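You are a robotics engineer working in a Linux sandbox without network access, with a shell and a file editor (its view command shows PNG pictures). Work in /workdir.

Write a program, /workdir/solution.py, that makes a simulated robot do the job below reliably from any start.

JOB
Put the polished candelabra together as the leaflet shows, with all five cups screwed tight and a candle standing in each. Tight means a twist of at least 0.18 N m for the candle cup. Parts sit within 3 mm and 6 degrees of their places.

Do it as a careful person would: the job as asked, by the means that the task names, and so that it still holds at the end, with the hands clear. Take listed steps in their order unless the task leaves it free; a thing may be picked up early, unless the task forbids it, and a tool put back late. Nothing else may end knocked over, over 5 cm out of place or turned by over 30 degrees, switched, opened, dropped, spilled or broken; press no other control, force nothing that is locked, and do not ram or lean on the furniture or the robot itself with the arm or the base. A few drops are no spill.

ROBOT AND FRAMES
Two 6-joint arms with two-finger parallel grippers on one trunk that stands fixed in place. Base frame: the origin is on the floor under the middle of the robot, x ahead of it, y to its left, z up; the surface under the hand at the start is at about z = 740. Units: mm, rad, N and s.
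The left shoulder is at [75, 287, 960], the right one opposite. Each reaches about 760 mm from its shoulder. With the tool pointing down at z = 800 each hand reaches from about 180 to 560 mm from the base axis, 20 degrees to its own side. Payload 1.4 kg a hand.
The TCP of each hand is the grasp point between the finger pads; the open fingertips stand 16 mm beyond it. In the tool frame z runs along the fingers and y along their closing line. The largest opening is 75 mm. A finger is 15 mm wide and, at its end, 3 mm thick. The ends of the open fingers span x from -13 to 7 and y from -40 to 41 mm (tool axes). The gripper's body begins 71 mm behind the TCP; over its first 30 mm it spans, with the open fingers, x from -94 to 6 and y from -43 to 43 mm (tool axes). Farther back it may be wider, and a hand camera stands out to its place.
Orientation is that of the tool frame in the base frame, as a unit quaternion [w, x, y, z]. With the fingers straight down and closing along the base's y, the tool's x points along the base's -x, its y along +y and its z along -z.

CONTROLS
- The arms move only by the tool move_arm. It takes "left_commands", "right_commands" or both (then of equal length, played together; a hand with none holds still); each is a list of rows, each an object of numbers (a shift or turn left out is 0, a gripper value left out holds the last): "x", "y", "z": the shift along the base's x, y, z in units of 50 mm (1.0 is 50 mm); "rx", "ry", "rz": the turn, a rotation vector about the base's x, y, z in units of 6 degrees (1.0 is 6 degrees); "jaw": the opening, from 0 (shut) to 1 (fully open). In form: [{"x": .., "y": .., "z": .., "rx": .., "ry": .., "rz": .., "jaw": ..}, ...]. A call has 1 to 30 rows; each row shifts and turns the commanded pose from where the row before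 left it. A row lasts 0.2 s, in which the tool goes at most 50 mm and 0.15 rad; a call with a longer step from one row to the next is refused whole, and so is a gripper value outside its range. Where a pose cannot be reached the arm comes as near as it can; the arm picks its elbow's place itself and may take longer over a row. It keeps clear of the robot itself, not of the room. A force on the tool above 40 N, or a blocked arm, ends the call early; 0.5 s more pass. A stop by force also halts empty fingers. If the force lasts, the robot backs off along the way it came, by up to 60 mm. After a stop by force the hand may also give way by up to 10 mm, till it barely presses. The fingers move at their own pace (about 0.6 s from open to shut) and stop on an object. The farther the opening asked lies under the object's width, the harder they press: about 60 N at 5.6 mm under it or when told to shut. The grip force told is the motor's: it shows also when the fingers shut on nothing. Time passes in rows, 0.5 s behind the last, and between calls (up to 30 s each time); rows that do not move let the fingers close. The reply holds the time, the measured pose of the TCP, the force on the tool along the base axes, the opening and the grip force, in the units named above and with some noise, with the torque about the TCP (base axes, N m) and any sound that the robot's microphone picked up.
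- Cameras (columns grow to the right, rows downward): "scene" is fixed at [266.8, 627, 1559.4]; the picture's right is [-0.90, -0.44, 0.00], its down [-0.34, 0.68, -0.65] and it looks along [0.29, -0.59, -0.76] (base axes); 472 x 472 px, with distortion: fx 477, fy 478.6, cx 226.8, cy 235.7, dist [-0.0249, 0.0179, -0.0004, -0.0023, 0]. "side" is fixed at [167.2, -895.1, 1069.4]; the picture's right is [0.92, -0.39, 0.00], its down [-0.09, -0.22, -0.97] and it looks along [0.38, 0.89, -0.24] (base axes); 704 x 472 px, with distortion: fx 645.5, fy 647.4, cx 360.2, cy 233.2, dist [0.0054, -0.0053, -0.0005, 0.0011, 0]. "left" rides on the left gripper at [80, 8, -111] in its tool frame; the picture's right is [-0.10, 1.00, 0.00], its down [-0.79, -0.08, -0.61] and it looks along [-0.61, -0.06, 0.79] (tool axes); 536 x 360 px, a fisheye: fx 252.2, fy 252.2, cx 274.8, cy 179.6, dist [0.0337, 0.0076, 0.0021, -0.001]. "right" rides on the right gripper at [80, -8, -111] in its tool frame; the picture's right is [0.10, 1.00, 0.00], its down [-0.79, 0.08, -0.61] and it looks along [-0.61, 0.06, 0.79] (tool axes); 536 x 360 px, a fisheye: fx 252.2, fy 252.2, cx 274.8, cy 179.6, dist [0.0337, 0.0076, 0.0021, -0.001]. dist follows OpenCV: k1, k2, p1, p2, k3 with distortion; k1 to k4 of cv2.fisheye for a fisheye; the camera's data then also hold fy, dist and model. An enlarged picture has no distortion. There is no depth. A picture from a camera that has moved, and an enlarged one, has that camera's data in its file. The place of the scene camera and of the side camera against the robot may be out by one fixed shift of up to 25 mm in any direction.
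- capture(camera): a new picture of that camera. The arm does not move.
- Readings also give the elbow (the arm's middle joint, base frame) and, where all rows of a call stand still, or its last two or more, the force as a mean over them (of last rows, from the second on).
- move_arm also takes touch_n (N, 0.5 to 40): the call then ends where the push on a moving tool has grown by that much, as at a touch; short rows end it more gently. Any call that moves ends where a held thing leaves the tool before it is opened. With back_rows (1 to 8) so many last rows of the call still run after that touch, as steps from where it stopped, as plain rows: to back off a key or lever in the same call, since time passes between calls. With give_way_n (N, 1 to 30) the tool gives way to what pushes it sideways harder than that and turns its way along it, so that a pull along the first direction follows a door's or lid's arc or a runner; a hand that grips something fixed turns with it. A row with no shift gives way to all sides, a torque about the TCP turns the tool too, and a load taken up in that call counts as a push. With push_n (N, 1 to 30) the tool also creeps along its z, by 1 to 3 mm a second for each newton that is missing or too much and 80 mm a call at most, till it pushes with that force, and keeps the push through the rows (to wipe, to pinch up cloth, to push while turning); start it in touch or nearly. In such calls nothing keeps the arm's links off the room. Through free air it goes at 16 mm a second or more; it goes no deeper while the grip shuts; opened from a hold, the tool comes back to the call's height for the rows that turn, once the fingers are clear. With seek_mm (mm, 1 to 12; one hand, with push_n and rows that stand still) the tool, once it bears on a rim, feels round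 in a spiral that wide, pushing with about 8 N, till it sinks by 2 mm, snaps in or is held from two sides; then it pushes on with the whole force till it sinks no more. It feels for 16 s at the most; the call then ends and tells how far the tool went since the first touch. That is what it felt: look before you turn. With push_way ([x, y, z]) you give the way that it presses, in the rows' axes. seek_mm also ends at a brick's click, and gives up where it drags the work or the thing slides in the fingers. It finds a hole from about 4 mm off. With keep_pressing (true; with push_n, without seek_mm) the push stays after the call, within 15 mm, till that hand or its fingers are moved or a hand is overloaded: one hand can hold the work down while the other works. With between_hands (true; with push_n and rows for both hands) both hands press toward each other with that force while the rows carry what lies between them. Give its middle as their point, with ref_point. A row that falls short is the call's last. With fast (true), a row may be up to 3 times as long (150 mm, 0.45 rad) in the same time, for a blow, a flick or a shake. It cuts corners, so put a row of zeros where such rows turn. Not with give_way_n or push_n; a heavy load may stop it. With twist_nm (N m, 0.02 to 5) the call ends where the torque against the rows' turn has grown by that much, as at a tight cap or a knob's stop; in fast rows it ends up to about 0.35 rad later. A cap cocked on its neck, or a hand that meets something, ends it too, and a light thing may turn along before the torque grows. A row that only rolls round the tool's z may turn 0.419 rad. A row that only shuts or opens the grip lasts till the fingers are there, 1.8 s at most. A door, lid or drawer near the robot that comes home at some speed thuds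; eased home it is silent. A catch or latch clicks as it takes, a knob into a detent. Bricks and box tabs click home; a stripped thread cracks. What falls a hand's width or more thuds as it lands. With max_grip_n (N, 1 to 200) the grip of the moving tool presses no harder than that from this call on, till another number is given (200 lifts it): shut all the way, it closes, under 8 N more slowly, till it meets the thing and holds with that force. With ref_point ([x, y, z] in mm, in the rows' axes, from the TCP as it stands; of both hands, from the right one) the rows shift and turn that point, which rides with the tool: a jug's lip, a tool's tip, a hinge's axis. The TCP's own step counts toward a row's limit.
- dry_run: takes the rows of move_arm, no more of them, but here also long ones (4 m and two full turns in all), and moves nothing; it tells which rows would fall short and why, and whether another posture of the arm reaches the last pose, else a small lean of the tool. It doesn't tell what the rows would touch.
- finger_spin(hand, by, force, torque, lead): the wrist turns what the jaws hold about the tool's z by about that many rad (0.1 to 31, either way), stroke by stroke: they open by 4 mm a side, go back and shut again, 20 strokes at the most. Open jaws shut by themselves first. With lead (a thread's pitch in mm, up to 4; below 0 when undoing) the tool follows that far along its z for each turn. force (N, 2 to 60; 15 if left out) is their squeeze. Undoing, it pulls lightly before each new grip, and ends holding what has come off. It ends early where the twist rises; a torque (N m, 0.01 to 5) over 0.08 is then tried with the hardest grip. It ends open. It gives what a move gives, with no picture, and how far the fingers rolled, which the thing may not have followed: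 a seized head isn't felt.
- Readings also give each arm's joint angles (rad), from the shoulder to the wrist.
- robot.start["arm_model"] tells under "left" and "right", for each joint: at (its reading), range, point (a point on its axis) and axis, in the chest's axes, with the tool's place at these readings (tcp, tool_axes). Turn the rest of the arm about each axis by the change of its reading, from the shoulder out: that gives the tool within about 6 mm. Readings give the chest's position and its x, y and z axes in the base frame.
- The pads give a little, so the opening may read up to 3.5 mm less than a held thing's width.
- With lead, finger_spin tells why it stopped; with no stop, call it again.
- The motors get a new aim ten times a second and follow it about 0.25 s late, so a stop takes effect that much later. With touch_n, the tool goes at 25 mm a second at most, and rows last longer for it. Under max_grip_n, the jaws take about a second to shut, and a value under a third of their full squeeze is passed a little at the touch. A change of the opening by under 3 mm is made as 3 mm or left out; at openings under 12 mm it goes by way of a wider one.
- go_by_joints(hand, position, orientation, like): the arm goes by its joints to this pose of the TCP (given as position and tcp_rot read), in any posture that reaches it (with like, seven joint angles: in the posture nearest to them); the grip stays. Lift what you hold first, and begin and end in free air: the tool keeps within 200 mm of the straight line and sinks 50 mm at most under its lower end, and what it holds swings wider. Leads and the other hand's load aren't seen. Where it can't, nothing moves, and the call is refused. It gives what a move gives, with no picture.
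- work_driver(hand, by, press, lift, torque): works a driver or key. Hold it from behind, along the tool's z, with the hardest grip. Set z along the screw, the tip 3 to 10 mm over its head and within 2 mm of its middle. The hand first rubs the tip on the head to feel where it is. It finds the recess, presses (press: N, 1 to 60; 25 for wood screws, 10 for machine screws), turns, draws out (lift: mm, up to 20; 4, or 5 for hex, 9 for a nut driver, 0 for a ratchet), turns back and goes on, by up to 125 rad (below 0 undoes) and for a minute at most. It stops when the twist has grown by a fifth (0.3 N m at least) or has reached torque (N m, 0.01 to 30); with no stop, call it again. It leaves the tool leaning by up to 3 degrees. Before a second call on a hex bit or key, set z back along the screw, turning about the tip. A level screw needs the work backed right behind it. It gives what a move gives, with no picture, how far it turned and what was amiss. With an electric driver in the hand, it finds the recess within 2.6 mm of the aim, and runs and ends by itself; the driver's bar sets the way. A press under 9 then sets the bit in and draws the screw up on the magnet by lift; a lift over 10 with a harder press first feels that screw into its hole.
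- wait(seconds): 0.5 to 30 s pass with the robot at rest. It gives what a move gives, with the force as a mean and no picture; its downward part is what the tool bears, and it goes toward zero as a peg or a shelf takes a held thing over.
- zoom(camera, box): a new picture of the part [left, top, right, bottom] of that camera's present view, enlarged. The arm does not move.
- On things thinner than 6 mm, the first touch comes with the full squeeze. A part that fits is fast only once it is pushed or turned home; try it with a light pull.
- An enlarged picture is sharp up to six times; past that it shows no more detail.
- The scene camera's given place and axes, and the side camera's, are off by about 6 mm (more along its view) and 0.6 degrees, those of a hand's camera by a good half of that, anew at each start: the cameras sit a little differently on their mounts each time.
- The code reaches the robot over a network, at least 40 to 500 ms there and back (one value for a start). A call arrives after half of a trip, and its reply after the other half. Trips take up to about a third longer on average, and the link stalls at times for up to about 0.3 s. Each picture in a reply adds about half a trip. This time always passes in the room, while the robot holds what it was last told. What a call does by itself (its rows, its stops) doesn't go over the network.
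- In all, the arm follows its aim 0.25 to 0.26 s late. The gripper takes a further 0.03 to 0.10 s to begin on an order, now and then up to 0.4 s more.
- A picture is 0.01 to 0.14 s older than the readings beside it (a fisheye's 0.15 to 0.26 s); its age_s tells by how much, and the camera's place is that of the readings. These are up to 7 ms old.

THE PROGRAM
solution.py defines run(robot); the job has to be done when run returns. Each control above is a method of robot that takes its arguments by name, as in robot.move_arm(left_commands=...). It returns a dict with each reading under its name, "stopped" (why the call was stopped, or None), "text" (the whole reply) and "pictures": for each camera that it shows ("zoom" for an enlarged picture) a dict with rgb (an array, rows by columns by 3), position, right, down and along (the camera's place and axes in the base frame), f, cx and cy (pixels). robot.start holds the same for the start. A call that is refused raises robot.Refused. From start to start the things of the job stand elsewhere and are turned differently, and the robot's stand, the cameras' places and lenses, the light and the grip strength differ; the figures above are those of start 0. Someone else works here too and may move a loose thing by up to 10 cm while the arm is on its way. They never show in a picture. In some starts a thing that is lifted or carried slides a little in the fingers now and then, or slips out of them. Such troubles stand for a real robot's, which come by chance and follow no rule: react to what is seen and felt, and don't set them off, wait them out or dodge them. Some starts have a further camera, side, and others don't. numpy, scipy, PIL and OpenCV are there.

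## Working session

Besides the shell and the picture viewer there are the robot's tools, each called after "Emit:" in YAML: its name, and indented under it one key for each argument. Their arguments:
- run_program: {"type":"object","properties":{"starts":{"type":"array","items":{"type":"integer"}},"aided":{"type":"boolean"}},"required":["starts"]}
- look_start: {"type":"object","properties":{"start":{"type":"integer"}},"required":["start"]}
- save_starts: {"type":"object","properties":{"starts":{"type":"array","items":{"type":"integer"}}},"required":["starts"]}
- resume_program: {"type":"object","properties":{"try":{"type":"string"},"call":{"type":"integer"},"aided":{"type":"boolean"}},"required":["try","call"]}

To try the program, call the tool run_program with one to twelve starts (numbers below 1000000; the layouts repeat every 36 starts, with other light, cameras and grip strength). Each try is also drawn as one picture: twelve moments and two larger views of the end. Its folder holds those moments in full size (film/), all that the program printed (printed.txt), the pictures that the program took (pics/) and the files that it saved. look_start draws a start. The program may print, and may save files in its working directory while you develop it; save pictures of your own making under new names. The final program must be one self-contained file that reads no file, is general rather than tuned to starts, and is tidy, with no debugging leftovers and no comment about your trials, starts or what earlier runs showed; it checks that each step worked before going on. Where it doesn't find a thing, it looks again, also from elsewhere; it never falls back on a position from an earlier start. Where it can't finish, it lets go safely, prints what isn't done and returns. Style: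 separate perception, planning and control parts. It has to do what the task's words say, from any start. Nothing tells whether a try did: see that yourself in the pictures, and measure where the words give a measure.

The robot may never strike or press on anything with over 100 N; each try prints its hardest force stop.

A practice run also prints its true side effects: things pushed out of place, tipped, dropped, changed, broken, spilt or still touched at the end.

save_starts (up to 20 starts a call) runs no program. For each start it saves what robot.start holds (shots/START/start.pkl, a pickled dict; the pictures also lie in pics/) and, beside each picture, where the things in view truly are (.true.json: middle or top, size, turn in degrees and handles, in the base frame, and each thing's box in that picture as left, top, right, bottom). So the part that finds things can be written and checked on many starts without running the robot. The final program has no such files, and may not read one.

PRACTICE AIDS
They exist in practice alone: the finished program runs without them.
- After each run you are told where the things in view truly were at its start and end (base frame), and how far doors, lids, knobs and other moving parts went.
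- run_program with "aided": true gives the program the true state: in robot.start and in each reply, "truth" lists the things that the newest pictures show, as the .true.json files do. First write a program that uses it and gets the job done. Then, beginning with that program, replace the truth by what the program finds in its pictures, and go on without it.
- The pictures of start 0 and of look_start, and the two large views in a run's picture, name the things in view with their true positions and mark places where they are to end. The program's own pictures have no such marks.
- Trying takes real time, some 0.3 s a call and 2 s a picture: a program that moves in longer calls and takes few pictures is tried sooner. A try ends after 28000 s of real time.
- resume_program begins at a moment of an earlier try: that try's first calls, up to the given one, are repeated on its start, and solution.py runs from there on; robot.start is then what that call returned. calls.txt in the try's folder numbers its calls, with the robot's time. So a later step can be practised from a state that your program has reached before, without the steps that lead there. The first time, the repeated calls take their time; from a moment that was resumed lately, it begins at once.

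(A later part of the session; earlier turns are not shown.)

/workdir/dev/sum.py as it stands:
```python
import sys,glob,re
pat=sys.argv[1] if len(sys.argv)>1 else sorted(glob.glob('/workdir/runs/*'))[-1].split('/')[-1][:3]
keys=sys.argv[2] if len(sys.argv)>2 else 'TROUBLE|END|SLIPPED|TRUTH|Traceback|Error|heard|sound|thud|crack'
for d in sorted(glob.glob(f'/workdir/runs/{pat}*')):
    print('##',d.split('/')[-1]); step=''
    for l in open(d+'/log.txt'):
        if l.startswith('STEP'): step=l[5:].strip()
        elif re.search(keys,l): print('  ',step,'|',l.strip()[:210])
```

Emit:
run_program:
  starts: [4,5,6,7,8,9,10,11,12,13,14,15]
  aided: true

```text
start 4: the program ran to its end; ended at 1454 s after 800 calls; force stops 0; side effects: none; picture: runs/020_start4/film.png
truly, at the start (base frame, mm): candelabra foot middle [488.0, 48.0, 816.0], turned -76.0 degrees; brass collar middle [384.0, 208.0, 750.0], turned -87.0 degrees; brass baluster middle [371.0, 272.0, 761.0], turned -121.0 degrees; brass sleeve middle [404.0, 352.0, 757.0], turned -94.0 degrees; brass arm cross middle [573.0, 310.0, 765.0], turned -44.0 degrees; drip pan middle [571.0, -101.0, 762.0], turned -105.0 degrees; red candle middle [644.0, -121.0, 793.0], turned -105.0 degrees; drip pan middle [555.0, -164.0, 762.0], turned -105.0 degrees; red candle middle [627.0, -184.0, 793.0], turned -105.0 degrees; drip pan middle [538.0, -227.0, 762.0], turned -105.0 degrees; red candle middle [610.0, -246.0, 793.0], turned -105.0 degrees; drip pan middle [521.0, -290.0, 762.0], turned -105.0 degrees; red candle middle [593.0, -309.0, 793.0], turned -105.0 degrees; drip pan middle [504.0, -353.0, 762.0], turned -105.0 degrees; red candle middle [577.0, -372.0, 793.0], turned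 -105.0 degrees; candle cup middle [499.0, -82.0, 768.0], turned -105.0 degrees
truly, at the end (base frame, mm): candelabra foot middle [261.0, 4.0, 816.0], turned -99.0 degrees; brass collar middle [261.0, 4.0, 772.0], turned -44.0 degrees; brass baluster middle [261.0, 5.0, 803.0], turned -81.0 degrees; brass sleeve middle [261.0, 4.0, 863.0], turned -167.0 degrees; brass arm cross middle [261.0, 4.0, 830.0], turned -138.0 degrees; drip pan middle [262.0, 4.0, 884.0], turned -122.0 degrees; red candle middle [324.0, 61.0, 902.0], turned -68.0 degrees; drip pan middle [325.0, 62.0, 846.0], turned 1.0 degrees; red candle middle [204.0, 67.0, 902.0], turned -48.0 degrees; drip pan middle [205.0, 67.0, 846.0], turned -25.0 degrees; red candle middle [318.0, -59.0, 902.0], turned -66.0 degrees; drip pan middle [317.0, -59.0, 846.0], turned 5.0 degrees; red candle middle [198.0, -52.0, 902.0], turned -43.0 degrees; drip pan middle [198.0, -53.0, 846.0], turned -150.0 degrees; red candle middle [261.0, 4.0, 940.0], turned -40.0 degrees; candle cup middle [261.0, 4.0, 901.0], turned -103.0 degrees
done

start 5: the program ran to its end; ended at 1620 s after 753 calls; force stops 0; side effects: none; picture: runs/020_start5/film.png
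truly, at the start (base frame, mm): candelabra foot middle [533.0, 28.0, 816.0], turned -92.0 degrees; brass collar middle [338.0, 72.0, 750.0], turned -61.0 degrees; brass baluster middle [420.0, 245.0, 761.0], turned -95.0 degrees; brass sleeve middle [389.0, 301.0, 757.0], turned -64.0 degrees; brass arm cross middle [566.0, 276.0, 765.0], turned -35.0 degrees; drip pan middle [537.0, -132.0, 762.0], turned -93.0 degrees; red candle middle [612.0, -137.0, 793.0], turned -93.0 degrees; drip pan middle [533.0, -197.0, 762.0], turned -93.0 degrees; red candle middle [608.0, -202.0, 793.0], turned -93.0 degrees; drip pan middle [529.0, -262.0, 762.0], turned -93.0 degrees; red candle middle [604.0, -267.0, 793.0], turned -93.0 degrees; drip pan middle [525.0, -327.0, 762.0], turned -93.0 degrees; red candle middle [600.0, -331.0, 793.0], turned -93.0 degrees; drip pan middle [521.0, -392.0, 762.0], turned -93.0 degrees; red candle middle [596.0, -396.0, 793.0], turned -93.0 degrees; candle cup middle [462.0, -128.0, 768.0], turned -93.0 degrees
truly, at the end (base frame, mm): candelabra foot middle [267.0, -20.0, 816.0], turned -120.0 degrees; brass collar middle [268.0, -21.0, 772.0], turned 10.0 degrees; brass baluster middle [268.0, -21.0, 803.0], turned -55.0 degrees; brass sleeve middle [267.0, -20.0, 863.0], turned -112.0 degrees; brass arm cross middle [268.0, -21.0, 830.0], turned -136.0 degrees; drip pan middle [268.0, -20.0, 884.0], turned -121.0 degrees; red candle middle [329.0, 39.0, 902.0], turned -59.0 degrees; drip pan middle [329.0, 39.0, 846.0], turned -5.0 degrees; red candle middle [209.0, 41.0, 902.0], turned -48.0 degrees; drip pan middle [209.0, 41.0, 846.0], turned -13.0 degrees; red candle middle [327.0, -81.0, 902.0], turned -58.0 degrees;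 drip pan middle [326.0, -82.0, 846.0], turned 7.0 degrees; red candle middle [207.0, -79.0, 902.0], turned -34.0 degrees; drip pan middle [207.0, -79.0, 846.0], turned -118.0 degrees; red candle middle [268.0, -20.0, 940.0], turned -30.0 degrees; candle cup middle [267.0, -20.0, 901.0], turned -92.0 degrees
done

start 6: the program ran to its end; ended at 1513 s after 844 calls; force stops 0; side effects: none; picture: runs/020_start6/film.png
truly, at the start (base frame, mm): candelabra foot middle [510.0, 46.0, 816.0], turned -72.0 degrees; brass collar middle [358.0, 172.0, 750.0], turned -84.0 degrees; brass baluster middle [412.0, 261.0, 761.0], turned -106.0 degrees; brass sleeve middle [315.0, 248.0, 757.0], turned -91.0 degrees; brass arm cross middle [583.0, 292.0, 765.0], turned -57.0 degrees; drip pan middle [404.0, -97.0, 762.0], turned -82.0 degrees; red candle middle [478.0, -86.0, 793.0], turned -82.0 degrees; drip pan middle [413.0, -161.0, 762.0], turned -82.0 degrees; red candle middle [487.0, -151.0, 793.0], turned -82.0 degrees; drip pan middle [422.0, -226.0, 762.0], turned -82.0 degrees; red candle middle [496.0, -215.0, 793.0], turned -82.0 degrees; drip pan middle [431.0, -290.0, 762.0], turned -82.0 degrees; red candle middle [506.0, -279.0, 793.0], turned -82.0 degrees; drip pan middle [441.0, -354.0, 762.0], turned -82.0 degrees; red candle middle [515.0, -344.0, 793.0], turned -82.0 degrees; candle cup middle [330.0, -107.0, 768.0], turned -82.0 degrees
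truly, at the end (base frame, mm): candelabra foot middle [264.0, 43.0, 816.0], turned -95.0 degrees; brass collar middle [265.0, 42.0, 772.0], turned -174.0 degrees; brass baluster middle [265.0, 42.0, 803.0], turned 147.0 degrees; brass sleeve middle [264.0, 43.0, 863.0], turned -131.0 degrees; brass arm cross middle [264.0, 43.0, 830.0], turned -146.0 degrees; drip pan middle [265.0, 43.0, 884.0], turned -125.0 degrees; red candle middle [335.0, 91.0, 902.0], turned -54.0 degrees; drip pan middle [334.0, 92.0, 846.0], turned 1.0 degrees; red candle middle [216.0, 113.0, 902.0], turned -33.0 degrees; drip pan middle [217.0, 113.0, 846.0], turned 55.0 degrees; red candle middle [312.0, -28.0, 902.0], turned -45.0 degrees; drip pan middle [312.0, -27.0, 846.0], turned 2.0 degrees; red candle middle [194.0, -5.0, 902.0], turned -19.0 degrees; drip pan middle [194.0, -5.0, 846.0], turned 19.0 degrees; red candle middle [265.0, 42.0, 940.0], turned -17.0 degrees; candle cup middle [264.0, 43.0, 901.0], turned -59.0 degrees
done

start 7: the program ran to its end; ended at 1545 s after 852 calls; force stops 0; side effects: none; picture: runs/020_start7/film.png
truly, at the start (base frame, mm): candelabra foot middle [553.0, 51.0, 816.0], turned -96.0 degrees; brass collar middle [434.0, 141.0, 750.0], turned -76.0 degrees; brass baluster middle [313.0, 127.0, 761.0], turned -86.0 degrees; brass sleeve middle [337.0, 187.0, 757.0], turned -78.0 degrees; brass arm cross middle [569.0, 305.0, 765.0], turned -59.0 degrees; drip pan middle [439.0, -74.0, 762.0], turned -86.0 degrees; red candle middle [514.0, -68.0, 793.0], turned -86.0 degrees; drip pan middle [444.0, -139.0, 762.0], turned -86.0 degrees; red candle middle [518.0, -133.0, 793.0], turned -86.0 degrees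; drip pan middle [448.0, -204.0, 762.0], turned -86.0 degrees; red candle middle [523.0, -198.0, 793.0], turned -86.0 degrees; drip pan middle [453.0, -268.0, 762.0], turned -86.0 degrees; red candle middle [528.0, -263.0, 793.0], turned -86.0 degrees; drip pan middle [458.0, -333.0, 762.0], turned -86.0 degrees; red candle middle [533.0, -328.0, 793.0], turned -86.0 degrees; candle cup middle [364.0, -79.0, 768.0], turned -86.0 degrees
truly, at the end (base frame, mm): candelabra foot middle [255.0, 30.0, 816.0], turned -134.0 degrees; brass collar middle [256.0, 30.0, 772.0], turned -155.0 degrees; brass baluster middle [256.0, 30.0, 803.0], turned -34.0 degrees; brass sleeve middle [255.0, 30.0, 863.0], turned -117.0 degrees; brass arm cross middle [255.0, 30.0, 830.0], turned -57.0 degrees; drip pan middle [255.0, 29.0, 884.0], turned -138.0 degrees; red candle middle [326.0, 76.0, 902.0], turned -58.0 degrees; drip pan middle [326.0, 75.0, 846.0], turned -132.0 degrees; red candle middle [209.0, 101.0, 902.0], turned -37.0 degrees; drip pan middle [209.0, 101.0, 846.0], turned -20.0 degrees; red candle middle [301.0, -42.0, 902.0], turned -52.0 degrees; drip pan middle [301.0, -42.0, 846.0], turned -4.0 degrees; red candle middle [183.0, -16.0, 902.0], turned -24.0 degrees; drip pan middle [184.0, -16.0, 846.0], turned -35.0 degrees; red candle middle [256.0, 30.0, 940.0], turned -24.0 degrees; candle cup middle [255.0, 30.0, 901.0], turned -47.0 degrees
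done

start 8: the program ran to its end; ended at 1549 s after 798 calls; force stops 0; side effects: none; picture: runs/020_start8/film.png
truly, at the start (base frame, mm): candelabra foot middle [515.0, -21.0, 816.0], turned -102.0 degrees; brass collar middle [354.0, 109.0, 750.0], turned -126.0 degrees; brass baluster middle [335.0, 199.0, 761.0], turned -110.0 degrees; brass sleeve middle [399.0, 162.0, 757.0], turned -95.0 degrees; brass arm cross middle [582.0, 212.0, 765.0], turned -49.0 degrees; drip pan middle [484.0, -198.0, 762.0], turned -75.0 degrees; red candle middle [556.0, -179.0, 793.0], turned -75.0 degrees; drip pan middle [501.0, -261.0, 762.0], turned -75.0 degrees; red candle middle [573.0, -242.0, 793.0], turned -75.0 degrees; drip pan middle [518.0, -324.0, 762.0], turned -75.0 degrees; red candle middle [590.0, -304.0, 793.0], turned -75.0 degrees; drip pan middle [534.0, -387.0, 762.0], turned -75.0 degrees; red candle middle [607.0, -367.0, 793.0], turned -75.0 degrees; drip pan middle [551.0, -449.0, 762.0], turned -75.0 degrees; red candle middle [624.0, -430.0, 793.0], turned -75.0 degrees; candle cup middle [411.0, -218.0, 768.0], turned -75.0 degrees
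truly, at the end (base frame, mm): candelabra foot middle [278.0, 5.0, 816.0], turned -76.0 degrees; brass collar middle [278.0, 5.0, 772.0], turned 134.0 degrees; brass baluster middle [278.0, 5.0, 803.0], turned -104.0 degrees; brass sleeve middle [278.0, 5.0, 863.0], turned -120.0 degrees; brass arm cross middle [278.0, 5.0, 830.0], turned -145.0 degrees; drip pan middle [278.0, 5.0, 884.0], turned 34.0 degrees; red candle middle [347.0, 54.0, 902.0], turned -38.0 degrees; drip pan middle [347.0, 54.0, 846.0], turned 0.0 degrees; red candle middle [229.0, 75.0, 902.0], turned -17.0 degrees; drip pan middle [230.0, 74.0, 846.0], turned 53.0 degrees; red candle middle [327.0, -65.0, 902.0], turned -33.0 degrees; drip pan middle [326.0, -65.0, 846.0], turned -4.0 degrees; red candle middle [208.0, -44.0, 902.0], turned -8.0 degrees; drip pan middle [208.0, -44.0, 846.0], turned 10.0 degrees; red candle middle [278.0, 5.0, 940.0], turned -7.0 degrees; candle cup middle [278.0, 5.0, 901.0], turned -83.0 degrees
done

start 9: the program ran to its end; ended at 1614 s after 780 calls; force stops 0; side effects: none; picture: runs/020_start9/film.png
truly, at the start (base frame, mm): candelabra foot middle [482.0, 57.0, 816.0], turned -92.0 degrees; brass collar middle [417.0, 199.0, 750.0], turned -110.0 degrees; brass baluster middle [348.0, 162.0, 761.0], turned -63.0 degrees; brass sleeve middle [381.0, 328.0, 757.0], turned -75.0 degrees; brass arm cross middle [577.0, 282.0, 765.0], turned -44.0 degrees; drip pan middle [532.0, -75.0, 762.0], turned -91.0 degrees; red candle middle [607.0, -76.0, 793.0], turned -91.0 degrees; drip pan middle [530.0, -140.0, 762.0], turned -91.0 degrees; red candle middle [605.0, -141.0, 793.0], turned -91.0 degrees; drip pan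 middle [529.0, -205.0, 762.0], turned -91.0 degrees; red candle middle [604.0, -206.0, 793.0], turned -91.0 degrees; drip pan middle [527.0, -270.0, 762.0], turned -91.0 degrees; red candle middle [602.0, -271.0, 793.0], turned -91.0 degrees; drip pan middle [526.0, -335.0, 762.0], turned -91.0 degrees; red candle middle [601.0, -336.0, 793.0], turned -91.0 degrees; candle cup middle [457.0, -73.0, 768.0], turned -91.0 degrees
truly, at the end (base frame, mm): candelabra foot middle [270.0, 0.0, 816.0], turned -118.0 degrees; brass collar middle [270.0, 0.0, 772.0], turned 141.0 degrees; brass baluster middle [270.0, 1.0, 803.0], turned -174.0 degrees; brass sleeve middle [270.0, 0.0, 863.0], turned 167.0 degrees; brass arm cross middle [270.0, 0.0, 830.0], turned -51.0 degrees; drip pan middle [270.0, 0.0, 884.0], turned -132.0 degrees; red candle middle [336.0, 54.0, 902.0], turned -62.0 degrees; drip pan middle [336.0, 55.0, 846.0], turned 1.0 degrees; red candle middle [216.0, 66.0, 902.0], turned -41.0 degrees; drip pan middle [216.0, 66.0, 846.0], turned -16.0 degrees; red candle middle [323.0, -66.0, 902.0], turned -62.0 degrees; drip pan middle [323.0, -65.0, 846.0], turned -5.0 degrees; red candle middle [204.0, -53.0, 902.0], turned -35.0 degrees; drip pan middle [204.0, -53.0, 846.0], turned 37.0 degrees; red candle middle [270.0, 0.0, 940.0], turned -33.0 degrees; candle cup middle [270.0, 0.0, 901.0], turned -84.0 degrees
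done

start 10: the program ran to its end; ended at 611 s after 335 calls; force stops 0; side effects: none; picture: runs/020_start10/film.png
truly, at the start (base frame, mm): candelabra foot middle [512.0, 38.0, 816.0], turned -106.0 degrees; brass collar middle [341.0, 114.0, 750.0], turned -64.0 degrees; brass baluster middle [375.0, 245.0, 761.0], turned -61.0 degrees; brass sleeve middle [398.0, 345.0, 757.0], turned -118.0 degrees; brass arm cross middle [573.0, 289.0, 765.0], turned -54.0 degrees; drip pan middle [441.0, -104.0, 762.0], turned -78.0 degrees; red candle middle [514.0, -88.0, 793.0], turned -78.0 degrees; drip pan middle [454.0, -168.0, 762.0], turned -78.0 degrees; red candle middle [528.0, -152.0, 793.0], turned -78.0 degrees; drip pan middle [468.0, -231.0, 762.0], turned -78.0 degrees; red candle middle [542.0, -215.0, 793.0], turned -78.0 degrees; drip pan middle [482.0, -295.0, 762.0], turned -78.0 degrees; red candle middle [555.0, -279.0, 793.0], turned -78.0 degrees; drip pan middle [496.0, -358.0, 762.0], turned -78.0 degrees; red candle middle [569.0, -342.0, 793.0], turned -78.0 degrees; candle cup middle [367.0, -120.0, 768.0], turned -78.0 degrees
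truly, at the end (base frame, mm): candelabra foot middle [270.0, 24.0, 816.0], turned -139.0 degrees; brass collar middle [270.0, 24.0, 772.0], turned -24.0 degrees; brass baluster middle [271.0, 24.0, 803.0], turned -155.0 degrees; brass sleeve middle [270.0, 24.0, 863.0], turned -164.0 degrees; brass arm cross middle [271.0, 24.0, 830.0], turned -136.0 degrees; drip pan middle [440.0, -105.0, 762.0], turned -78.0 degrees; red candle middle [514.0, -88.0, 793.0], turned -78.0 degrees; drip pan middle [454.0, -168.0, 762.0], turned -78.0 degrees; red candle middle [528.0, -152.0, 793.0], turned -78.0 degrees; drip pan middle [468.0, -231.0, 762.0], turned -78.0 degrees; red candle middle [542.0, -215.0, 793.0], turned -78.0 degrees; drip pan middle [482.0, -295.0, 762.0], turned -78.0 degrees; red candle middle [555.0, -279.0, 793.0], turned -78.0 degrees; drip pan middle [496.0, -358.0, 762.0], turned -78.0 degrees; red candle middle [569.0, -342.0, 793.0], turned -78.0 degrees; candle cup middle [367.0, -120.0, 768.0], turned -78.0 degrees
GAVE UP at pan 1 of 5: the pan is not where it was

start 11: the program ran to its end; ended at 914 s after 557 calls; force stops 0; side effects: none; picture: runs/020_start11/film.png
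truly, at the start (base frame, mm): candelabra foot middle [470.0, 23.0, 816.0], turned -92.0 degrees; brass collar middle [495.0, 135.0, 750.0], turned -78.0 degrees; brass baluster middle [309.0, 152.0, 761.0], turned -97.0 degrees; brass sleeve middle [412.0, 294.0, 757.0], turned -66.0 degrees; brass arm cross middle [561.0, 286.0, 765.0], turned -60.0 degrees; drip pan middle [573.0, -134.0, 762.0], turned -91.0 degrees; red candle middle [648.0, -136.0, 793.0], turned -91.0 degrees; drip pan middle [571.0, -199.0, 762.0], turned -91.0 degrees; red candle middle [646.0, -201.0, 793.0], turned -91.0 degrees; drip pan middle [570.0, -264.0, 762.0], turned -91.0 degrees; red candle middle [644.0, -266.0, 793.0], turned -91.0 degrees; drip pan middle [568.0, -329.0, 762.0], turned -91.0 degrees; red candle middle [643.0, -331.0, 793.0], turned -91.0 degrees; drip pan middle [566.0, -394.0, 762.0], turned -91.0 degrees; red candle middle [641.0, -396.0, 793.0], turned -91.0 degrees; candle cup middle [498.0, -133.0, 768.0], turned -91.0 degrees
truly, at the end (base frame, mm): candelabra foot middle [271.0, 0.0, 816.0], turned -114.0 degrees; brass collar middle [271.0, 0.0, 772.0], turned -112.0 degrees; brass baluster middle [272.0, 0.0, 803.0], turned 164.0 degrees; brass sleeve middle [271.0, 0.0, 863.0], turned -118.0 degrees; brass arm cross middle [271.0, 0.0, 830.0], turned -137.0 degrees; drip pan middle [271.0, 0.0, 884.0], turned -115.0 degrees; red candle middle [648.0, -136.0, 793.0], turned -91.0 degrees; drip pan middle [334.0, 57.0, 846.0], turned 1.0 degrees; red candle middle [646.0, -201.0, 793.0], turned -91.0 degrees; drip pan middle [213.0, 62.0, 846.0], turned -17.0 degrees; red candle middle [644.0, -266.0, 793.0], turned -91.0 degrees; drip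 pan middle [328.0, -62.0, 846.0], turned 2.0 degrees; red candle middle [643.0, -331.0, 793.0], turned -91.0 degrees; drip pan middle [209.0, -57.0, 846.0], turned 6.0 degrees; red candle middle [641.0, -396.0, 793.0], turned -91.0 degrees; candle cup middle [271.0, 0.0, 901.0], turned -76.0 degrees
GAVE UP at cup 3 of 5: the cup is not where it was

start 12: the program ran to its end; ended at 1094 s after 524 calls; force stops 0; side effects: none; picture: runs/020_start12/film.png
truly, at the start (base frame, mm): candelabra foot middle [554.0, -2.0, 816.0], turned -76.0 degrees; brass collar middle [439.0, 67.0, 750.0], turned -106.0 degrees; brass baluster middle [347.0, 165.0, 761.0], turned -92.0 degrees; brass sleeve middle [420.0, 228.0, 757.0], turned -93.0 degrees; brass arm cross middle [579.0, 232.0, 765.0], turned -48.0 degrees; drip pan middle [486.0, -174.0, 762.0], turned -84.0 degrees; red candle middle [561.0, -166.0, 793.0], turned -84.0 degrees; drip pan middle [493.0, -239.0, 762.0], turned -84.0 degrees; red candle middle [567.0, -231.0, 793.0], turned -84.0 degrees; drip pan middle [499.0, -303.0, 762.0], turned -84.0 degrees; red candle middle [574.0, -296.0, 793.0], turned -84.0 degrees; drip pan middle [505.0, -368.0, 762.0], turned -84.0 degrees; red candle middle [580.0, -361.0, 793.0], turned -84.0 degrees; drip pan middle [512.0, -433.0, 762.0], turned -84.0 degrees; red candle middle [586.0, -425.0, 793.0], turned -84.0 degrees; candle cup middle [412.0, -181.0, 768.0], turned -84.0 degrees
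truly, at the end (base frame, mm): candelabra foot middle [284.0, 4.0, 816.0], turned -50.0 degrees; brass collar middle [284.0, 4.0, 772.0], turned -148.0 degrees; brass baluster middle [284.0, 5.0, 803.0], turned -50.0 degrees; brass sleeve middle [284.0, 4.0, 863.0], turned -132.0 degrees; brass arm cross middle [284.0, 4.0, 830.0], turned -144.0 degrees; drip pan middle [284.0, 4.0, 884.0], turned -127.0 degrees; red candle middle [561.0, -166.0, 793.0], turned -84.0 degrees; red candle middle [567.0, -231.0, 793.0], turned -84.0 degrees; red candle middle [574.0, -296.0, 793.0], turned -84.0 degrees; drip pan middle [334.0, -65.0, 846.0], turned -2.0 degrees; red candle middle [580.0, -360.0, 793.0], turned -84.0 degrees; drip pan middle [216.0, -45.0, 846.0], turned 10.0 degrees; red candle middle [586.0, -425.0, 793.0], turned -84.0 degrees; candle cup middle [487.0, -283.0, 768.0], turned -87.0 degrees; candle cup middle [431.0, -375.0, 768.0], turned -84.0 degrees; candle cup middle [437.0, -440.0, 768.0], turned -84.0 degrees
GAVE UP at cup 3 of 5: the cup is not where it was

start 13: the program ran to its end; ended at 667 s after 417 calls; force stops 0; side effects: cand pan4 is still touched; picture: runs/020_start13/film.png
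truly, at the start (base frame, mm): candelabra foot middle [541.0, 12.0, 816.0], turned -92.0 degrees; brass collar middle [387.0, 58.0, 750.0], turned -64.0 degrees; brass baluster middle [507.0, 153.0, 761.0], turned -91.0 degrees; brass sleeve middle [328.0, 230.0, 757.0], turned -96.0 degrees; brass arm cross middle [563.0, 318.0, 765.0], turned -56.0 degrees; drip pan middle [481.0, -131.0, 762.0], turned -105.0 degrees; red candle middle [553.0, -151.0, 793.0], turned -105.0 degrees; drip pan middle [464.0, -194.0, 762.0], turned -105.0 degrees; red candle middle [536.0, -214.0, 793.0], turned -105.0 degrees; drip pan middle [447.0, -257.0, 762.0], turned -105.0 degrees; red candle middle [519.0, -276.0, 793.0], turned -105.0 degrees; drip pan middle [430.0, -320.0, 762.0], turned -105.0 degrees; red candle middle [502.0, -339.0, 793.0], turned -105.0 degrees; drip pan middle [413.0, -383.0, 762.0], turned -105.0 degrees; red candle middle [486.0, -402.0, 793.0], turned -105.0 degrees; candle cup middle [408.0, -112.0, 768.0], turned -105.0 degrees
truly, at the end (base frame, mm): candelabra foot middle [256.0, 100.0, 816.0], turned -119.0 degrees; brass collar middle [256.0, 101.0, 772.0], turned -93.0 degrees; brass baluster middle [256.0, 100.0, 803.0], turned -99.0 degrees; brass sleeve middle [256.0, 100.0, 863.0], turned -125.0 degrees; brass arm cross middle [256.0, 100.0, 830.0], turned -66.0 degrees; drip pan middle [256.0, 100.0, 884.0], turned -123.0 degrees; red candle middle [553.0, -151.0, 793.0], turned -105.0 degrees; drip pan middle [333.0, 135.0, 846.0], turned -122.0 degrees; red candle middle [536.0, -213.0, 793.0], turned -105.0 degrees; drip pan middle [221.0, 178.0, 846.0], turned 51.0 degrees; red candle middle [519.0, -276.0, 793.0], turned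 -105.0 degrees; drip pan middle [291.0, 23.0, 846.0], turned 14.0 degrees; red candle middle [503.0, -339.0, 793.0], turned -105.0 degrees; drip pan middle [178.0, 65.0, 873.0], turned 2.0 degrees; red candle middle [486.0, -402.0, 793.0], turned -105.0 degrees; candle cup middle [408.0, -112.0, 768.0], turned -105.0 degrees
GAVE UP at pan 5 of 5: the pan does not go down

start 14: the program ran to its end; ended at 1469 s after 759 calls; force stops 0; side effects: none; picture: runs/020_start14/film.png
truly, at the start (base frame, mm): candelabra foot middle [484.0, 41.0, 816.0], turned -98.0 degrees; brass collar middle [368.0, 61.0, 750.0], turned -58.0 degrees; brass baluster middle [365.0, 216.0, 761.0], turned -110.0 degrees; brass sleeve middle [335.0, 285.0, 757.0], turned -93.0 degrees; brass arm cross middle [565.0, 269.0, 765.0], turned -45.0 degrees; drip pan middle [466.0, -120.0, 762.0], turned -111.0 degrees; red candle middle [535.0, -147.0, 793.0], turned -111.0 degrees; drip pan middle [442.0, -180.0, 762.0], turned -111.0 degrees; red candle middle [512.0, -208.0, 793.0], turned -111.0 degrees; drip pan middle [418.0, -241.0, 762.0], turned -111.0 degrees; red candle middle [488.0, -268.0, 793.0], turned -111.0 degrees; drip pan middle [394.0, -301.0, 762.0], turned -111.0 degrees; red candle middle [464.0, -329.0, 793.0], turned -111.0 degrees; drip pan middle [370.0, -362.0, 762.0], turned -111.0 degrees; red candle middle [440.0, -389.0, 793.0], turned -111.0 degrees; candle cup middle [396.0, -92.0, 768.0], turned -111.0 degrees
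truly, at the end (base frame, mm): candelabra foot middle [269.0, 19.0, 816.0], turned -121.0 degrees; brass collar middle [269.0, 19.0, 772.0], turned -145.0 degrees; brass baluster middle [269.0, 19.0, 803.0], turned -51.0 degrees; brass sleeve middle [269.0, 20.0, 863.0], turned -145.0 degrees; brass arm cross middle [269.0, 19.0, 830.0], turned -136.0 degrees; drip pan middle [269.0, 19.0, 884.0], turned -130.0 degrees; red candle middle [330.0, 78.0, 902.0], turned -84.0 degrees; drip pan middle [330.0, 78.0, 846.0], turned -125.0 degrees; red candle middle [210.0, 81.0, 902.0], turned -54.0 degrees; drip pan middle [210.0, 79.0, 846.0], turned -13.0 degrees; red candle middle [329.0, -42.0, 902.0], turned -71.0 degrees; drip pan middle [328.0, -41.0, 846.0], turned 12.0 degrees; red candle middle [208.0, -40.0, 902.0], turned -46.0 degrees; drip pan middle [208.0, -40.0, 846.0], turned -73.0 degrees; red candle middle [269.0, 19.0, 940.0], turned -41.0 degrees; candle cup middle [269.0, 19.0, 901.0], turned -73.0 degrees
done

start 15: the program ran to its end; ended at 1538 s after 767 calls; force stops 0; side effects: none; picture: runs/020_start15/film.png
truly, at the start (base frame, mm): candelabra foot middle [493.0, 39.0, 816.0], turned -112.0 degrees; brass collar middle [357.0, 83.0, 750.0], turned -66.0 degrees; brass baluster middle [335.0, 163.0, 761.0], turned -64.0 degrees; brass sleeve middle [377.0, 233.0, 757.0], turned -84.0 degrees; brass arm cross middle [568.0, 294.0, 765.0], turned -42.0 degrees; drip pan middle [519.0, -124.0, 762.0], turned -79.0 degrees; red candle middle [593.0, -110.0, 793.0], turned -79.0 degrees; drip pan middle [531.0, -188.0, 762.0], turned -79.0 degrees; red candle middle [605.0, -174.0, 793.0], turned -79.0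 degrees; drip pan middle [543.0, -252.0, 762.0], turned -79.0 degrees; red candle middle [617.0, -237.0, 793.0], turned -79.0 degrees; drip pan middle [556.0, -315.0, 762.0], turned -79.0 degrees; red candle middle [629.0, -301.0, 793.0], turned -79.0 degrees; drip pan middle [568.0, -379.0, 762.0], turned -79.0 degrees; red candle middle [642.0, -365.0, 793.0], turned -79.0 degrees; candle cup middle [445.0, -138.0, 768.0], turned -79.0 degrees
truly, at the end (base frame, mm): candelabra foot middle [273.0, -10.0, 816.0], turned -141.0 degrees; brass collar middle [273.0, -10.0, 772.0], turned -169.0 degrees; brass baluster middle [273.0, -11.0, 803.0], turned -5.0 degrees; brass sleeve middle [273.0, -10.0, 863.0], turned -132.0 degrees; brass arm cross middle [273.0, -10.0, 830.0], turned -138.0 degrees; drip pan middle [272.0, -10.0, 884.0], turned 30.0 degrees; red candle middle [336.0, 46.0, 902.0], turned -48.0 degrees; drip pan middle [336.0, 47.0, 846.0], turned -3.0 degrees; red candle middle [217.0, 54.0, 902.0], turned -26.0 degrees; drip pan middle [216.0, 53.0, 846.0], turned -21.0 degrees; red candle middle [329.0, -74.0, 902.0], turned -46.0 degrees; drip pan middle [329.0, -73.0, 846.0], turned 3.0 degrees; red candle middle [209.0, -67.0, 902.0], turned -31.0 degrees; drip pan middle [209.0, -66.0, 846.0], turned 2.0 degrees; red candle middle [273.0, -10.0, 940.0], turned -19.0 degrees; candle cup middle [273.0, -10.0, 901.0], turned -75.0 degrees
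done
```

```bash
cd /workdir; python3 dev/sum.py 020 'TROUBLE|END|TRUTH|Traceback|Error|heard|sound|thud|crack' | cut -c1-130 | awk '{k=$0; gsub(/\[[0-9]+\]/,"",k); if(k==p){n++}else{if(n)print "      (x" n+1 ")"; n=0; print} p=k}'
```

```text
## 020_start10
   standing the foot | [49] TRUTH foot moved [512.0, 38.0, 816.0] [512.0, 123.0, 816.0] tilt 0
   standing the foot | [50] TROUBLE Trouble('the foot is not where it was')
   pan 1 of 5 | [209] TROUBLE Trouble('the pan has slipped out of the fingers')
   pan 1 of 5 | [243] TROUBLE Trouble('the pan is not where it was')
   pan 1 of 5 | [274] TROUBLE Trouble('cannot find the pan')
   pan 1 of 5 | [302] TROUBLE Trouble('the pan is not where it was')
      (x4)
   pan 1 of 5 | END GAVE UP at pan 1 of 5: the pan is not where it was real 927 cpu 92 {'zoom': (151, 206), 'move_arm': (141, 346)
## 020_start11
   the cross | [149] TROUBLE Trouble('the cross does not go down')
      (x2)
   cup 3 of 5 | [507] TROUBLE Trouble('the cup is not where it was')
      (x7)
   cup 3 of 5 | END GAVE UP at cup 3 of 5: the cup is not where it was real 1914 cpu 126 {'zoom': (202, 203), 'move_arm': (335, 13
## 020_start12
   the collar | [90] TROUBLE Trouble('the collar does not go down')
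   the sleeve | [202] TROUBLE Trouble('the sleeve does not go down')
   cup 3 of 5 | [470] TROUBLE Trouble('the cup is not where it was')
   cup 3 of 5 | [476] TRUTH cup moved [284.0, 4.0, 901.0] [353.0, 54.0, 863.0] tilt 0
   cup 3 of 5 | [479] TROUBLE Trouble('the cup is not where it was')
   cup 3 of 5 | [482] TRUTH cup moved [353.0, 54.0, 863.0] [284.0, 4.0, 901.0] tilt 0
   cup 3 of 5 | [486] TROUBLE Trouble('the cup is not where it was')
   cup 3 of 5 | [489] TRUTH cup moved [284.0, 4.0, 901.0] [353.0, 54.0, 863.0] tilt 0
   cup 3 of 5 | [489] TRUTH cup moved [353.0, 54.0, 863.0] [487.0, -283.0, 768.0] tilt 0
   cup 3 of 5 | [490] TRUTH cup moved [487.0, -283.0, 768.0] [353.0, 54.0, 863.0] tilt 0
   cup 3 of 5 | [490] TRUTH cup moved [353.0, 54.0, 863.0] [487.0, -283.0, 768.0] tilt 0
   cup 3 of 5 | [491] TRUTH cup moved [487.0, -283.0, 768.0] [353.0, 54.0, 863.0] tilt 0
   cup 3 of 5 | [491] TRUTH cup moved [353.0, 54.0, 863.0] [487.0, -283.0, 768.0] tilt 0
   cup 3 of 5 | [492] TRUTH cup moved [487.0, -283.0, 768.0] [431.0, -375.0, 768.0] tilt 0
   cup 3 of 5 | [492] TRUTH cup moved [431.0, -375.0, 768.0] [437.0, -440.0, 768.0] tilt 0
   cup 3 of 5 | [493] TRUTH cup moved [437.0, -440.0, 768.0] [487.0, -283.0, 768.0] tilt 0
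   cup 3 of 5 | [493] TRUTH cup moved [487.0, -283.0, 768.0] [431.0, -375.0, 768.0] tilt 0
   cup 3 of 5 | [493] TRUTH cup moved [431.0, -375.0, 768.0] [437.0, -440.0, 768.0] tilt 0
   cup 3 of 5 | [494] TRUTH cup moved [437.0, -440.0, 768.0] [487.0, -283.0, 768.0] tilt 0
   cup 3 of 5 | [494] TRUTH cup moved [487.0, -283.0, 768.0] [431.0, -375.0, 768.0] tilt 0
   cup 3 of 5 | [494] TRUTH cup moved [431.0, -375.0, 768.0] [437.0, -440.0, 768.0] tilt 0
   cup 3 of 5 | [495] TRUTH cup moved [437.0, -440.0, 768.0] [487.0, -283.0, 768.0] tilt 0
   cup 3 of 5 | [495] TRUTH cup moved [487.0, -283.0, 768.0] [431.0, -375.0, 768.0] tilt 0
   cup 3 of 5 | [495] TRUTH cup moved [431.0, -375.0, 768.0] [437.0, -440.0, 768.0] tilt 0
   cup 3 of 5 | [496] TRUTH cup moved [437.0, -440.0, 768.0] [487.0, -283.0, 768.0] tilt 0
   cup 3 of 5 | [496] TRUTH cup moved [487.0, -283.0, 768.0] [431.0, -375.0, 768.0] tilt 0
   cup 3 of 5 | [496] TRUTH cup moved [431.0, -375.0, 768.0] [437.0, -440.0, 768.0] tilt 0
   cup 3 of 5 | [496] TROUBLE Trouble('the cup is not where it was')
   cup 3 of 5 | [497] TRUTH cup moved [437.0, -440.0, 768.0] [487.0, -283.0, 768.0] tilt 0
   cup 3 of 5 | [497] TRUTH cup moved [487.0, -283.0, 768.0] [431.0, -375.0, 768.0] tilt 0
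   cup 3 of 5 | [497] TRUTH cup moved [431.0, -375.0, 768.0] [437.0, -440.0, 768.0] tilt 0
   cup 3 of 5 | [498] TRUTH cup moved [437.0, -440.0, 768.0] [487.0, -283.0, 768.0] tilt 0
   cup 3 of 5 | [498] TRUTH cup moved [487.0, -283.0, 768.0] [431.0, -375.0, 768.0] tilt 0
   cup 3 of 5 | [498] TRUTH cup moved [431.0, -375.0, 768.0] [437.0, -440.0, 768.0] tilt 0
   cup 3 of 5 | [499] TRUTH cup moved [437.0, -440.0, 768.0] [284.0, 4.0, 901.0] tilt 0
   cup 3 of 5 | [499] TRUTH cup moved [284.0, 4.0, 901.0] [487.0, -283.0, 768.0] tilt 0
   cup 3 of 5 | [500] TRUTH cup moved [487.0, -283.0, 768.0] [284.0, 4.0, 901.0] tilt 0
   cup 3 of 5 | [500] TRUTH cup moved [284.0, 4.0, 901.0] [487.0, -283.0, 768.0] tilt 0
   cup 3 of 5 | [501] TRUTH cup moved [487.0, -283.0, 768.0] [284.0, 4.0, 901.0] tilt 0
   cup 3 of 5 | [501] TRUTH cup moved [284.0, 4.0, 901.0] [487.0, -283.0, 768.0] tilt 0
   cup 3 of 5 | [502] TRUTH cup moved [487.0, -283.0, 768.0] [284.0, 4.0, 901.0] tilt 0
   cup 3 of 5 | [502] TRUTH cup moved [284.0, 4.0, 901.0] [487.0, -283.0, 768.0] tilt 0
   cup 3 of 5 | [503] TRUTH cup moved [487.0, -283.0, 768.0] [284.0, 4.0, 901.0] tilt 0
   cup 3 of 5 | [503] TRUTH cup moved [284.0, 4.0, 901.0] [487.0, -283.0, 768.0] tilt 0
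   cup 3 of 5 | [504] TRUTH cup moved [487.0, -283.0, 768.0] [284.0, 4.0, 901.0] tilt 0
   cup 3 of 5 | [504] TRUTH cup moved [284.0, 4.0, 901.0] [487.0, -283.0, 768.0] tilt 0
   cup 3 of 5 | [504] TROUBLE Trouble('the cup is not where it was')
   cup 3 of 5 | [505] TRUTH cup moved [487.0, -283.0, 768.0] [284.0, 4.0, 901.0] tilt 0
   cup 3 of 5 | [505] TRUTH cup moved [284.0, 4.0, 901.0] [487.0, -283.0, 768.0] tilt 0
   cup 3 of 5 | [506] TRUTH cup moved [487.0, -283.0, 768.0] [284.0, 4.0, 901.0] tilt 0
   cup 3 of 5 | [506] TRUTH cup moved [284.0, 4.0, 901.0] [487.0, -283.0, 768.0] tilt 0
   cup 3 of 5 | [507] TRUTH cup moved [487.0, -283.0, 768.0] [431.0, -375.0, 768.0] tilt 0
   cup 3 of 5 | [507] TRUTH cup moved [431.0, -375.0, 768.0] [437.0, -440.0, 768.0] tilt 0
   cup 3 of 5 | [508] TRUTH cup moved [437.0, -440.0, 768.0] [487.0, -283.0, 768.0] tilt 0
   cup 3 of 5 | [508] TRUTH cup moved [487.0, -283.0, 768.0] [431.0, -375.0, 768.0] tilt 0
   cup 3 of 5 | [508] TRUTH cup moved [431.0, -375.0, 768.0] [437.0, -440.0, 768.0] tilt 0
   cup 3 of 5 | [509] TRUTH cup moved [437.0, -440.0, 768.0] [487.0, -283.0, 768.0] tilt 0
   cup 3 of 5 | [509] TRUTH cup moved [487.0, -283.0, 768.0] [431.0, -375.0, 768.0] tilt 0
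   cup 3 of 5 | [509] TRUTH cup moved [431.0, -375.0, 768.0] [437.0, -440.0, 768.0] tilt 0
   cup 3 of 5 | [510] TRUTH cup moved [437.0, -440.0, 768.0] [487.0, -283.0, 768.0] tilt 0
   cup 3 of 5 | [510] TRUTH cup moved [487.0, -283.0, 768.0] [431.0, -375.0, 768.0] tilt 0
   cup 3 of 5 | [510] TRUTH cup moved [431.0, -375.0, 768.0] [437.0, -440.0, 768.0] tilt 0
   cup 3 of 5 | [511] TRUTH cup moved [437.0, -440.0, 768.0] [487.0, -283.0, 768.0] tilt 0
   cup 3 of 5 | [511] TRUTH cup moved [487.0, -283.0, 768.0] [431.0, -375.0, 768.0] tilt 0
   cup 3 of 5 | [511] TRUTH cup moved [431.0, -375.0, 768.0] [437.0, -440.0, 768.0] tilt 0
   cup 3 of 5 | [512] TRUTH cup moved [437.0, -440.0, 768.0] [487.0, -283.0, 768.0] tilt 0
   cup 3 of 5 | [512] TRUTH cup moved [487.0, -283.0, 768.0] [431.0, -375.0, 768.0] tilt 0
   cup 3 of 5 | [512] TRUTH cup moved [431.0, -375.0, 768.0] [437.0, -440.0, 768.0] tilt 0
   cup 3 of 5 | [513] TRUTH cup moved [437.0, -440.0, 768.0] [487.0, -283.0, 768.0] tilt 0
   cup 3 of 5 | [513] TRUTH cup moved [487.0, -283.0, 768.0] [431.0, -375.0, 768.0] tilt 0
   cup 3 of 5 | [513] TRUTH cup moved [431.0, -375.0, 768.0] [437.0, -440.0, 768.0] tilt 0
   cup 3 of 5 | [514] TRUTH cup moved [437.0, -440.0, 768.0] [487.0, -283.0, 768.0] tilt 0
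   cup 3 of 5 | [514] TRUTH cup moved [487.0, -283.0, 768.0] [431.0, -375.0, 768.0] tilt 0
   cup 3 of 5 | [514] TRUTH cup moved [431.0, -375.0, 768.0] [437.0, -440.0, 768.0] tilt 0
   cup 3 of 5 | [514] TROUBLE Trouble('the cup is not where it was')
   cup 3 of 5 | [515] TRUTH cup moved [437.0, -440.0, 768.0] [487.0, -283.0, 768.0] tilt 0
   cup 3 of 5 | [515] TRUTH cup moved [487.0, -283.0, 768.0] [431.0, -375.0, 768.0] tilt 0
   cup 3 of 5 | [515] TRUTH cup moved [431.0, -375.0, 768.0] [437.0, -440.0, 768.0] tilt 0
   cup 3 of 5 | [516] TRUTH cup moved [437.0, -440.0, 768.0] [487.0, -283.0, 768.0] tilt 0
   cup 3 of 5 | [516] TRUTH cup moved [487.0, -283.0, 768.0] [431.0, -375.0, 768.0] tilt 0
   cup 3 of 5 | [516] TRUTH cup moved [431.0, -375.0, 768.0] [437.0, -440.0, 768.0] tilt 0
   cup 3 of 5 | [517] TRUTH cup moved [437.0, -440.0, 768.0] [284.0, 4.0, 901.0] tilt 0
   cup 3 of 5 | [517] TRUTH cup moved [284.0, 4.0, 901.0] [487.0, -283.0, 768.0] tilt 0
   cup 3 of 5 | [518] TRUTH cup moved [487.0, -283.0, 768.0] [284.0, 4.0, 901.0] tilt 0
   cup 3 of 5 | [518] TRUTH cup moved [284.0, 4.0, 901.0] [487.0, -283.0, 768.0] tilt 0
   cup 3 of 5 | [519] TRUTH cup moved [487.0, -283.0, 768.0] [284.0, 4.0, 901.0] tilt 0
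   cup 3 of 5 | [519] TRUTH cup moved [284.0, 4.0, 901.0] [487.0, -283.0, 768.0] tilt 0
   cup 3 of 5 | [520] TRUTH cup moved [487.0, -283.0, 768.0] [284.0, 4.0, 901.0] tilt 0
   cup 3 of 5 | [520] TRUTH cup moved [284.0, 4.0, 901.0] [487.0, -283.0, 768.0] tilt 0
   cup 3 of 5 | [521] TRUTH cup moved [487.0, -283.0, 768.0] [284.0, 4.0, 901.0] tilt 0
   cup 3 of 5 | [521] TRUTH cup moved [284.0, 4.0, 901.0] [487.0, -283.0, 768.0] tilt 0
   cup 3 of 5 | [522] TRUTH cup moved [487.0, -283.0, 768.0] [284.0, 4.0, 901.0] tilt 0
   cup 3 of 5 | [522] TRUTH cup moved [284.0, 4.0, 901.0] [487.0, -283.0, 768.0] tilt 0
   cup 3 of 5 | [522] TROUBLE Trouble('the cup is not where it was')
   cup 3 of 5 | [523] TRUTH cup moved [487.0, -283.0, 768.0] [284.0, 4.0, 901.0] tilt 0
   cup 3 of 5 | [523] TRUTH cup moved [284.0, 4.0, 901.0] [487.0, -283.0, 768.0] tilt 0
   cup 3 of 5 | [524] TRUTH cup moved [487.0, -283.0, 768.0] [284.0, 4.0, 901.0] tilt 0
   cup 3 of 5 | [524] TRUTH cup moved [284.0, 4.0, 901.0] [487.0, -283.0, 768.0] tilt 0
   cup 3 of 5 | END GAVE UP at cup 3 of 5: the cup is not where it was real 1998 cpu 124 {'zoom': (197, 251), 'move_arm': (304, 13
## 020_start13
   the collar | [68] TRUTH foot moved [276.0, 8.0, 816.0] [256.0, 100.0, 816.0] tilt 0
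   the collar | [83] TROUBLE Trouble('the foot is not where it was')
   pan 5 of 5 | [324] TROUBLE Trouble('the pan does not go down')
      (x7)
   pan 5 of 5 | END GAVE UP at pan 5 of 5: the pan does not go down real 1145 cpu 109 {'zoom': (182, 224), 'move_arm': (226, 578),
## 020_start14
   moving the hands clear | END done real 3000 cpu 170 {'zoom': (261, 249), 'move_arm': (490, 2341), 'capture': (8, 9)}
## 020_start15
   the cross | [144] TROUBLE Trouble('the cross does not go down')
   moving the hands clear | END done real 3110 cpu 167 {'zoom': (269, 272), 'move_arm': (490, 2424), 'capture': (8, 8)}
## 020_start4
   the cross | [159] TROUBLE Trouble('the cross does not go down')
   moving the hands clear | END done real 2902 cpu 176 {'zoom': (277, 251), 'move_arm': (515, 2232), 'capture': (8, 8)}
## 020_start5
   moving the hands clear | END done real 3065 cpu 166 {'zoom': (262, 294), 'move_arm': (483, 2368), 'capture': (8, 9)}
## 020_start6
   the baluster | [130] TROUBLE Trouble('the baluster does not go down')
      (x2)
   moving the hands clear | END done real 2957 cpu 172 {'zoom': (280, 249), 'move_arm': (556, 2296), 'capture': (8, 8)}
## 020_start7
   the baluster | [100] TROUBLE Trouble("a move was stopped in row 3 (left hand): the arm was blocked (arm near the robot's body);
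   cup 2 of 5 | [423] TROUBLE Trouble('the cup does not go down')
   cup 2 of 5 | [483] TRUTH foot moved [261.0, 29.0, 817.0] [257.0, 30.0, 817.0] tilt 1
   cup 2 of 5 | [483] TRUTH collar moved [262.0, 28.0, 772.0] [258.0, 29.0, 773.0] tilt 1
   cup 2 of 5 | [483] TRUTH baluster moved [262.0, 28.0, 803.0] [258.0, 30.0, 803.0] tilt 1
   cup 2 of 5 | [483] TRUTH cross moved [261.0, 28.0, 830.0] [257.0, 30.0, 831.0] tilt 1
   moving the hands clear | END done real 3720 cpu 184 {'zoom': (284, 298), 'move_arm': (560, 2999), 'capture': (8, 9)}
## 020_start8
   moving the hands clear | END done real 3123 cpu 172 {'zoom': (273, 249), 'move_arm': (517, 2459), 'capture': (8, 8)}
## 020_start9
   moving the hands clear | END done real 3199 cpu 173 {'zoom': (267, 288), 'move_arm': (505, 2495), 'capture': (8, 9)}
```

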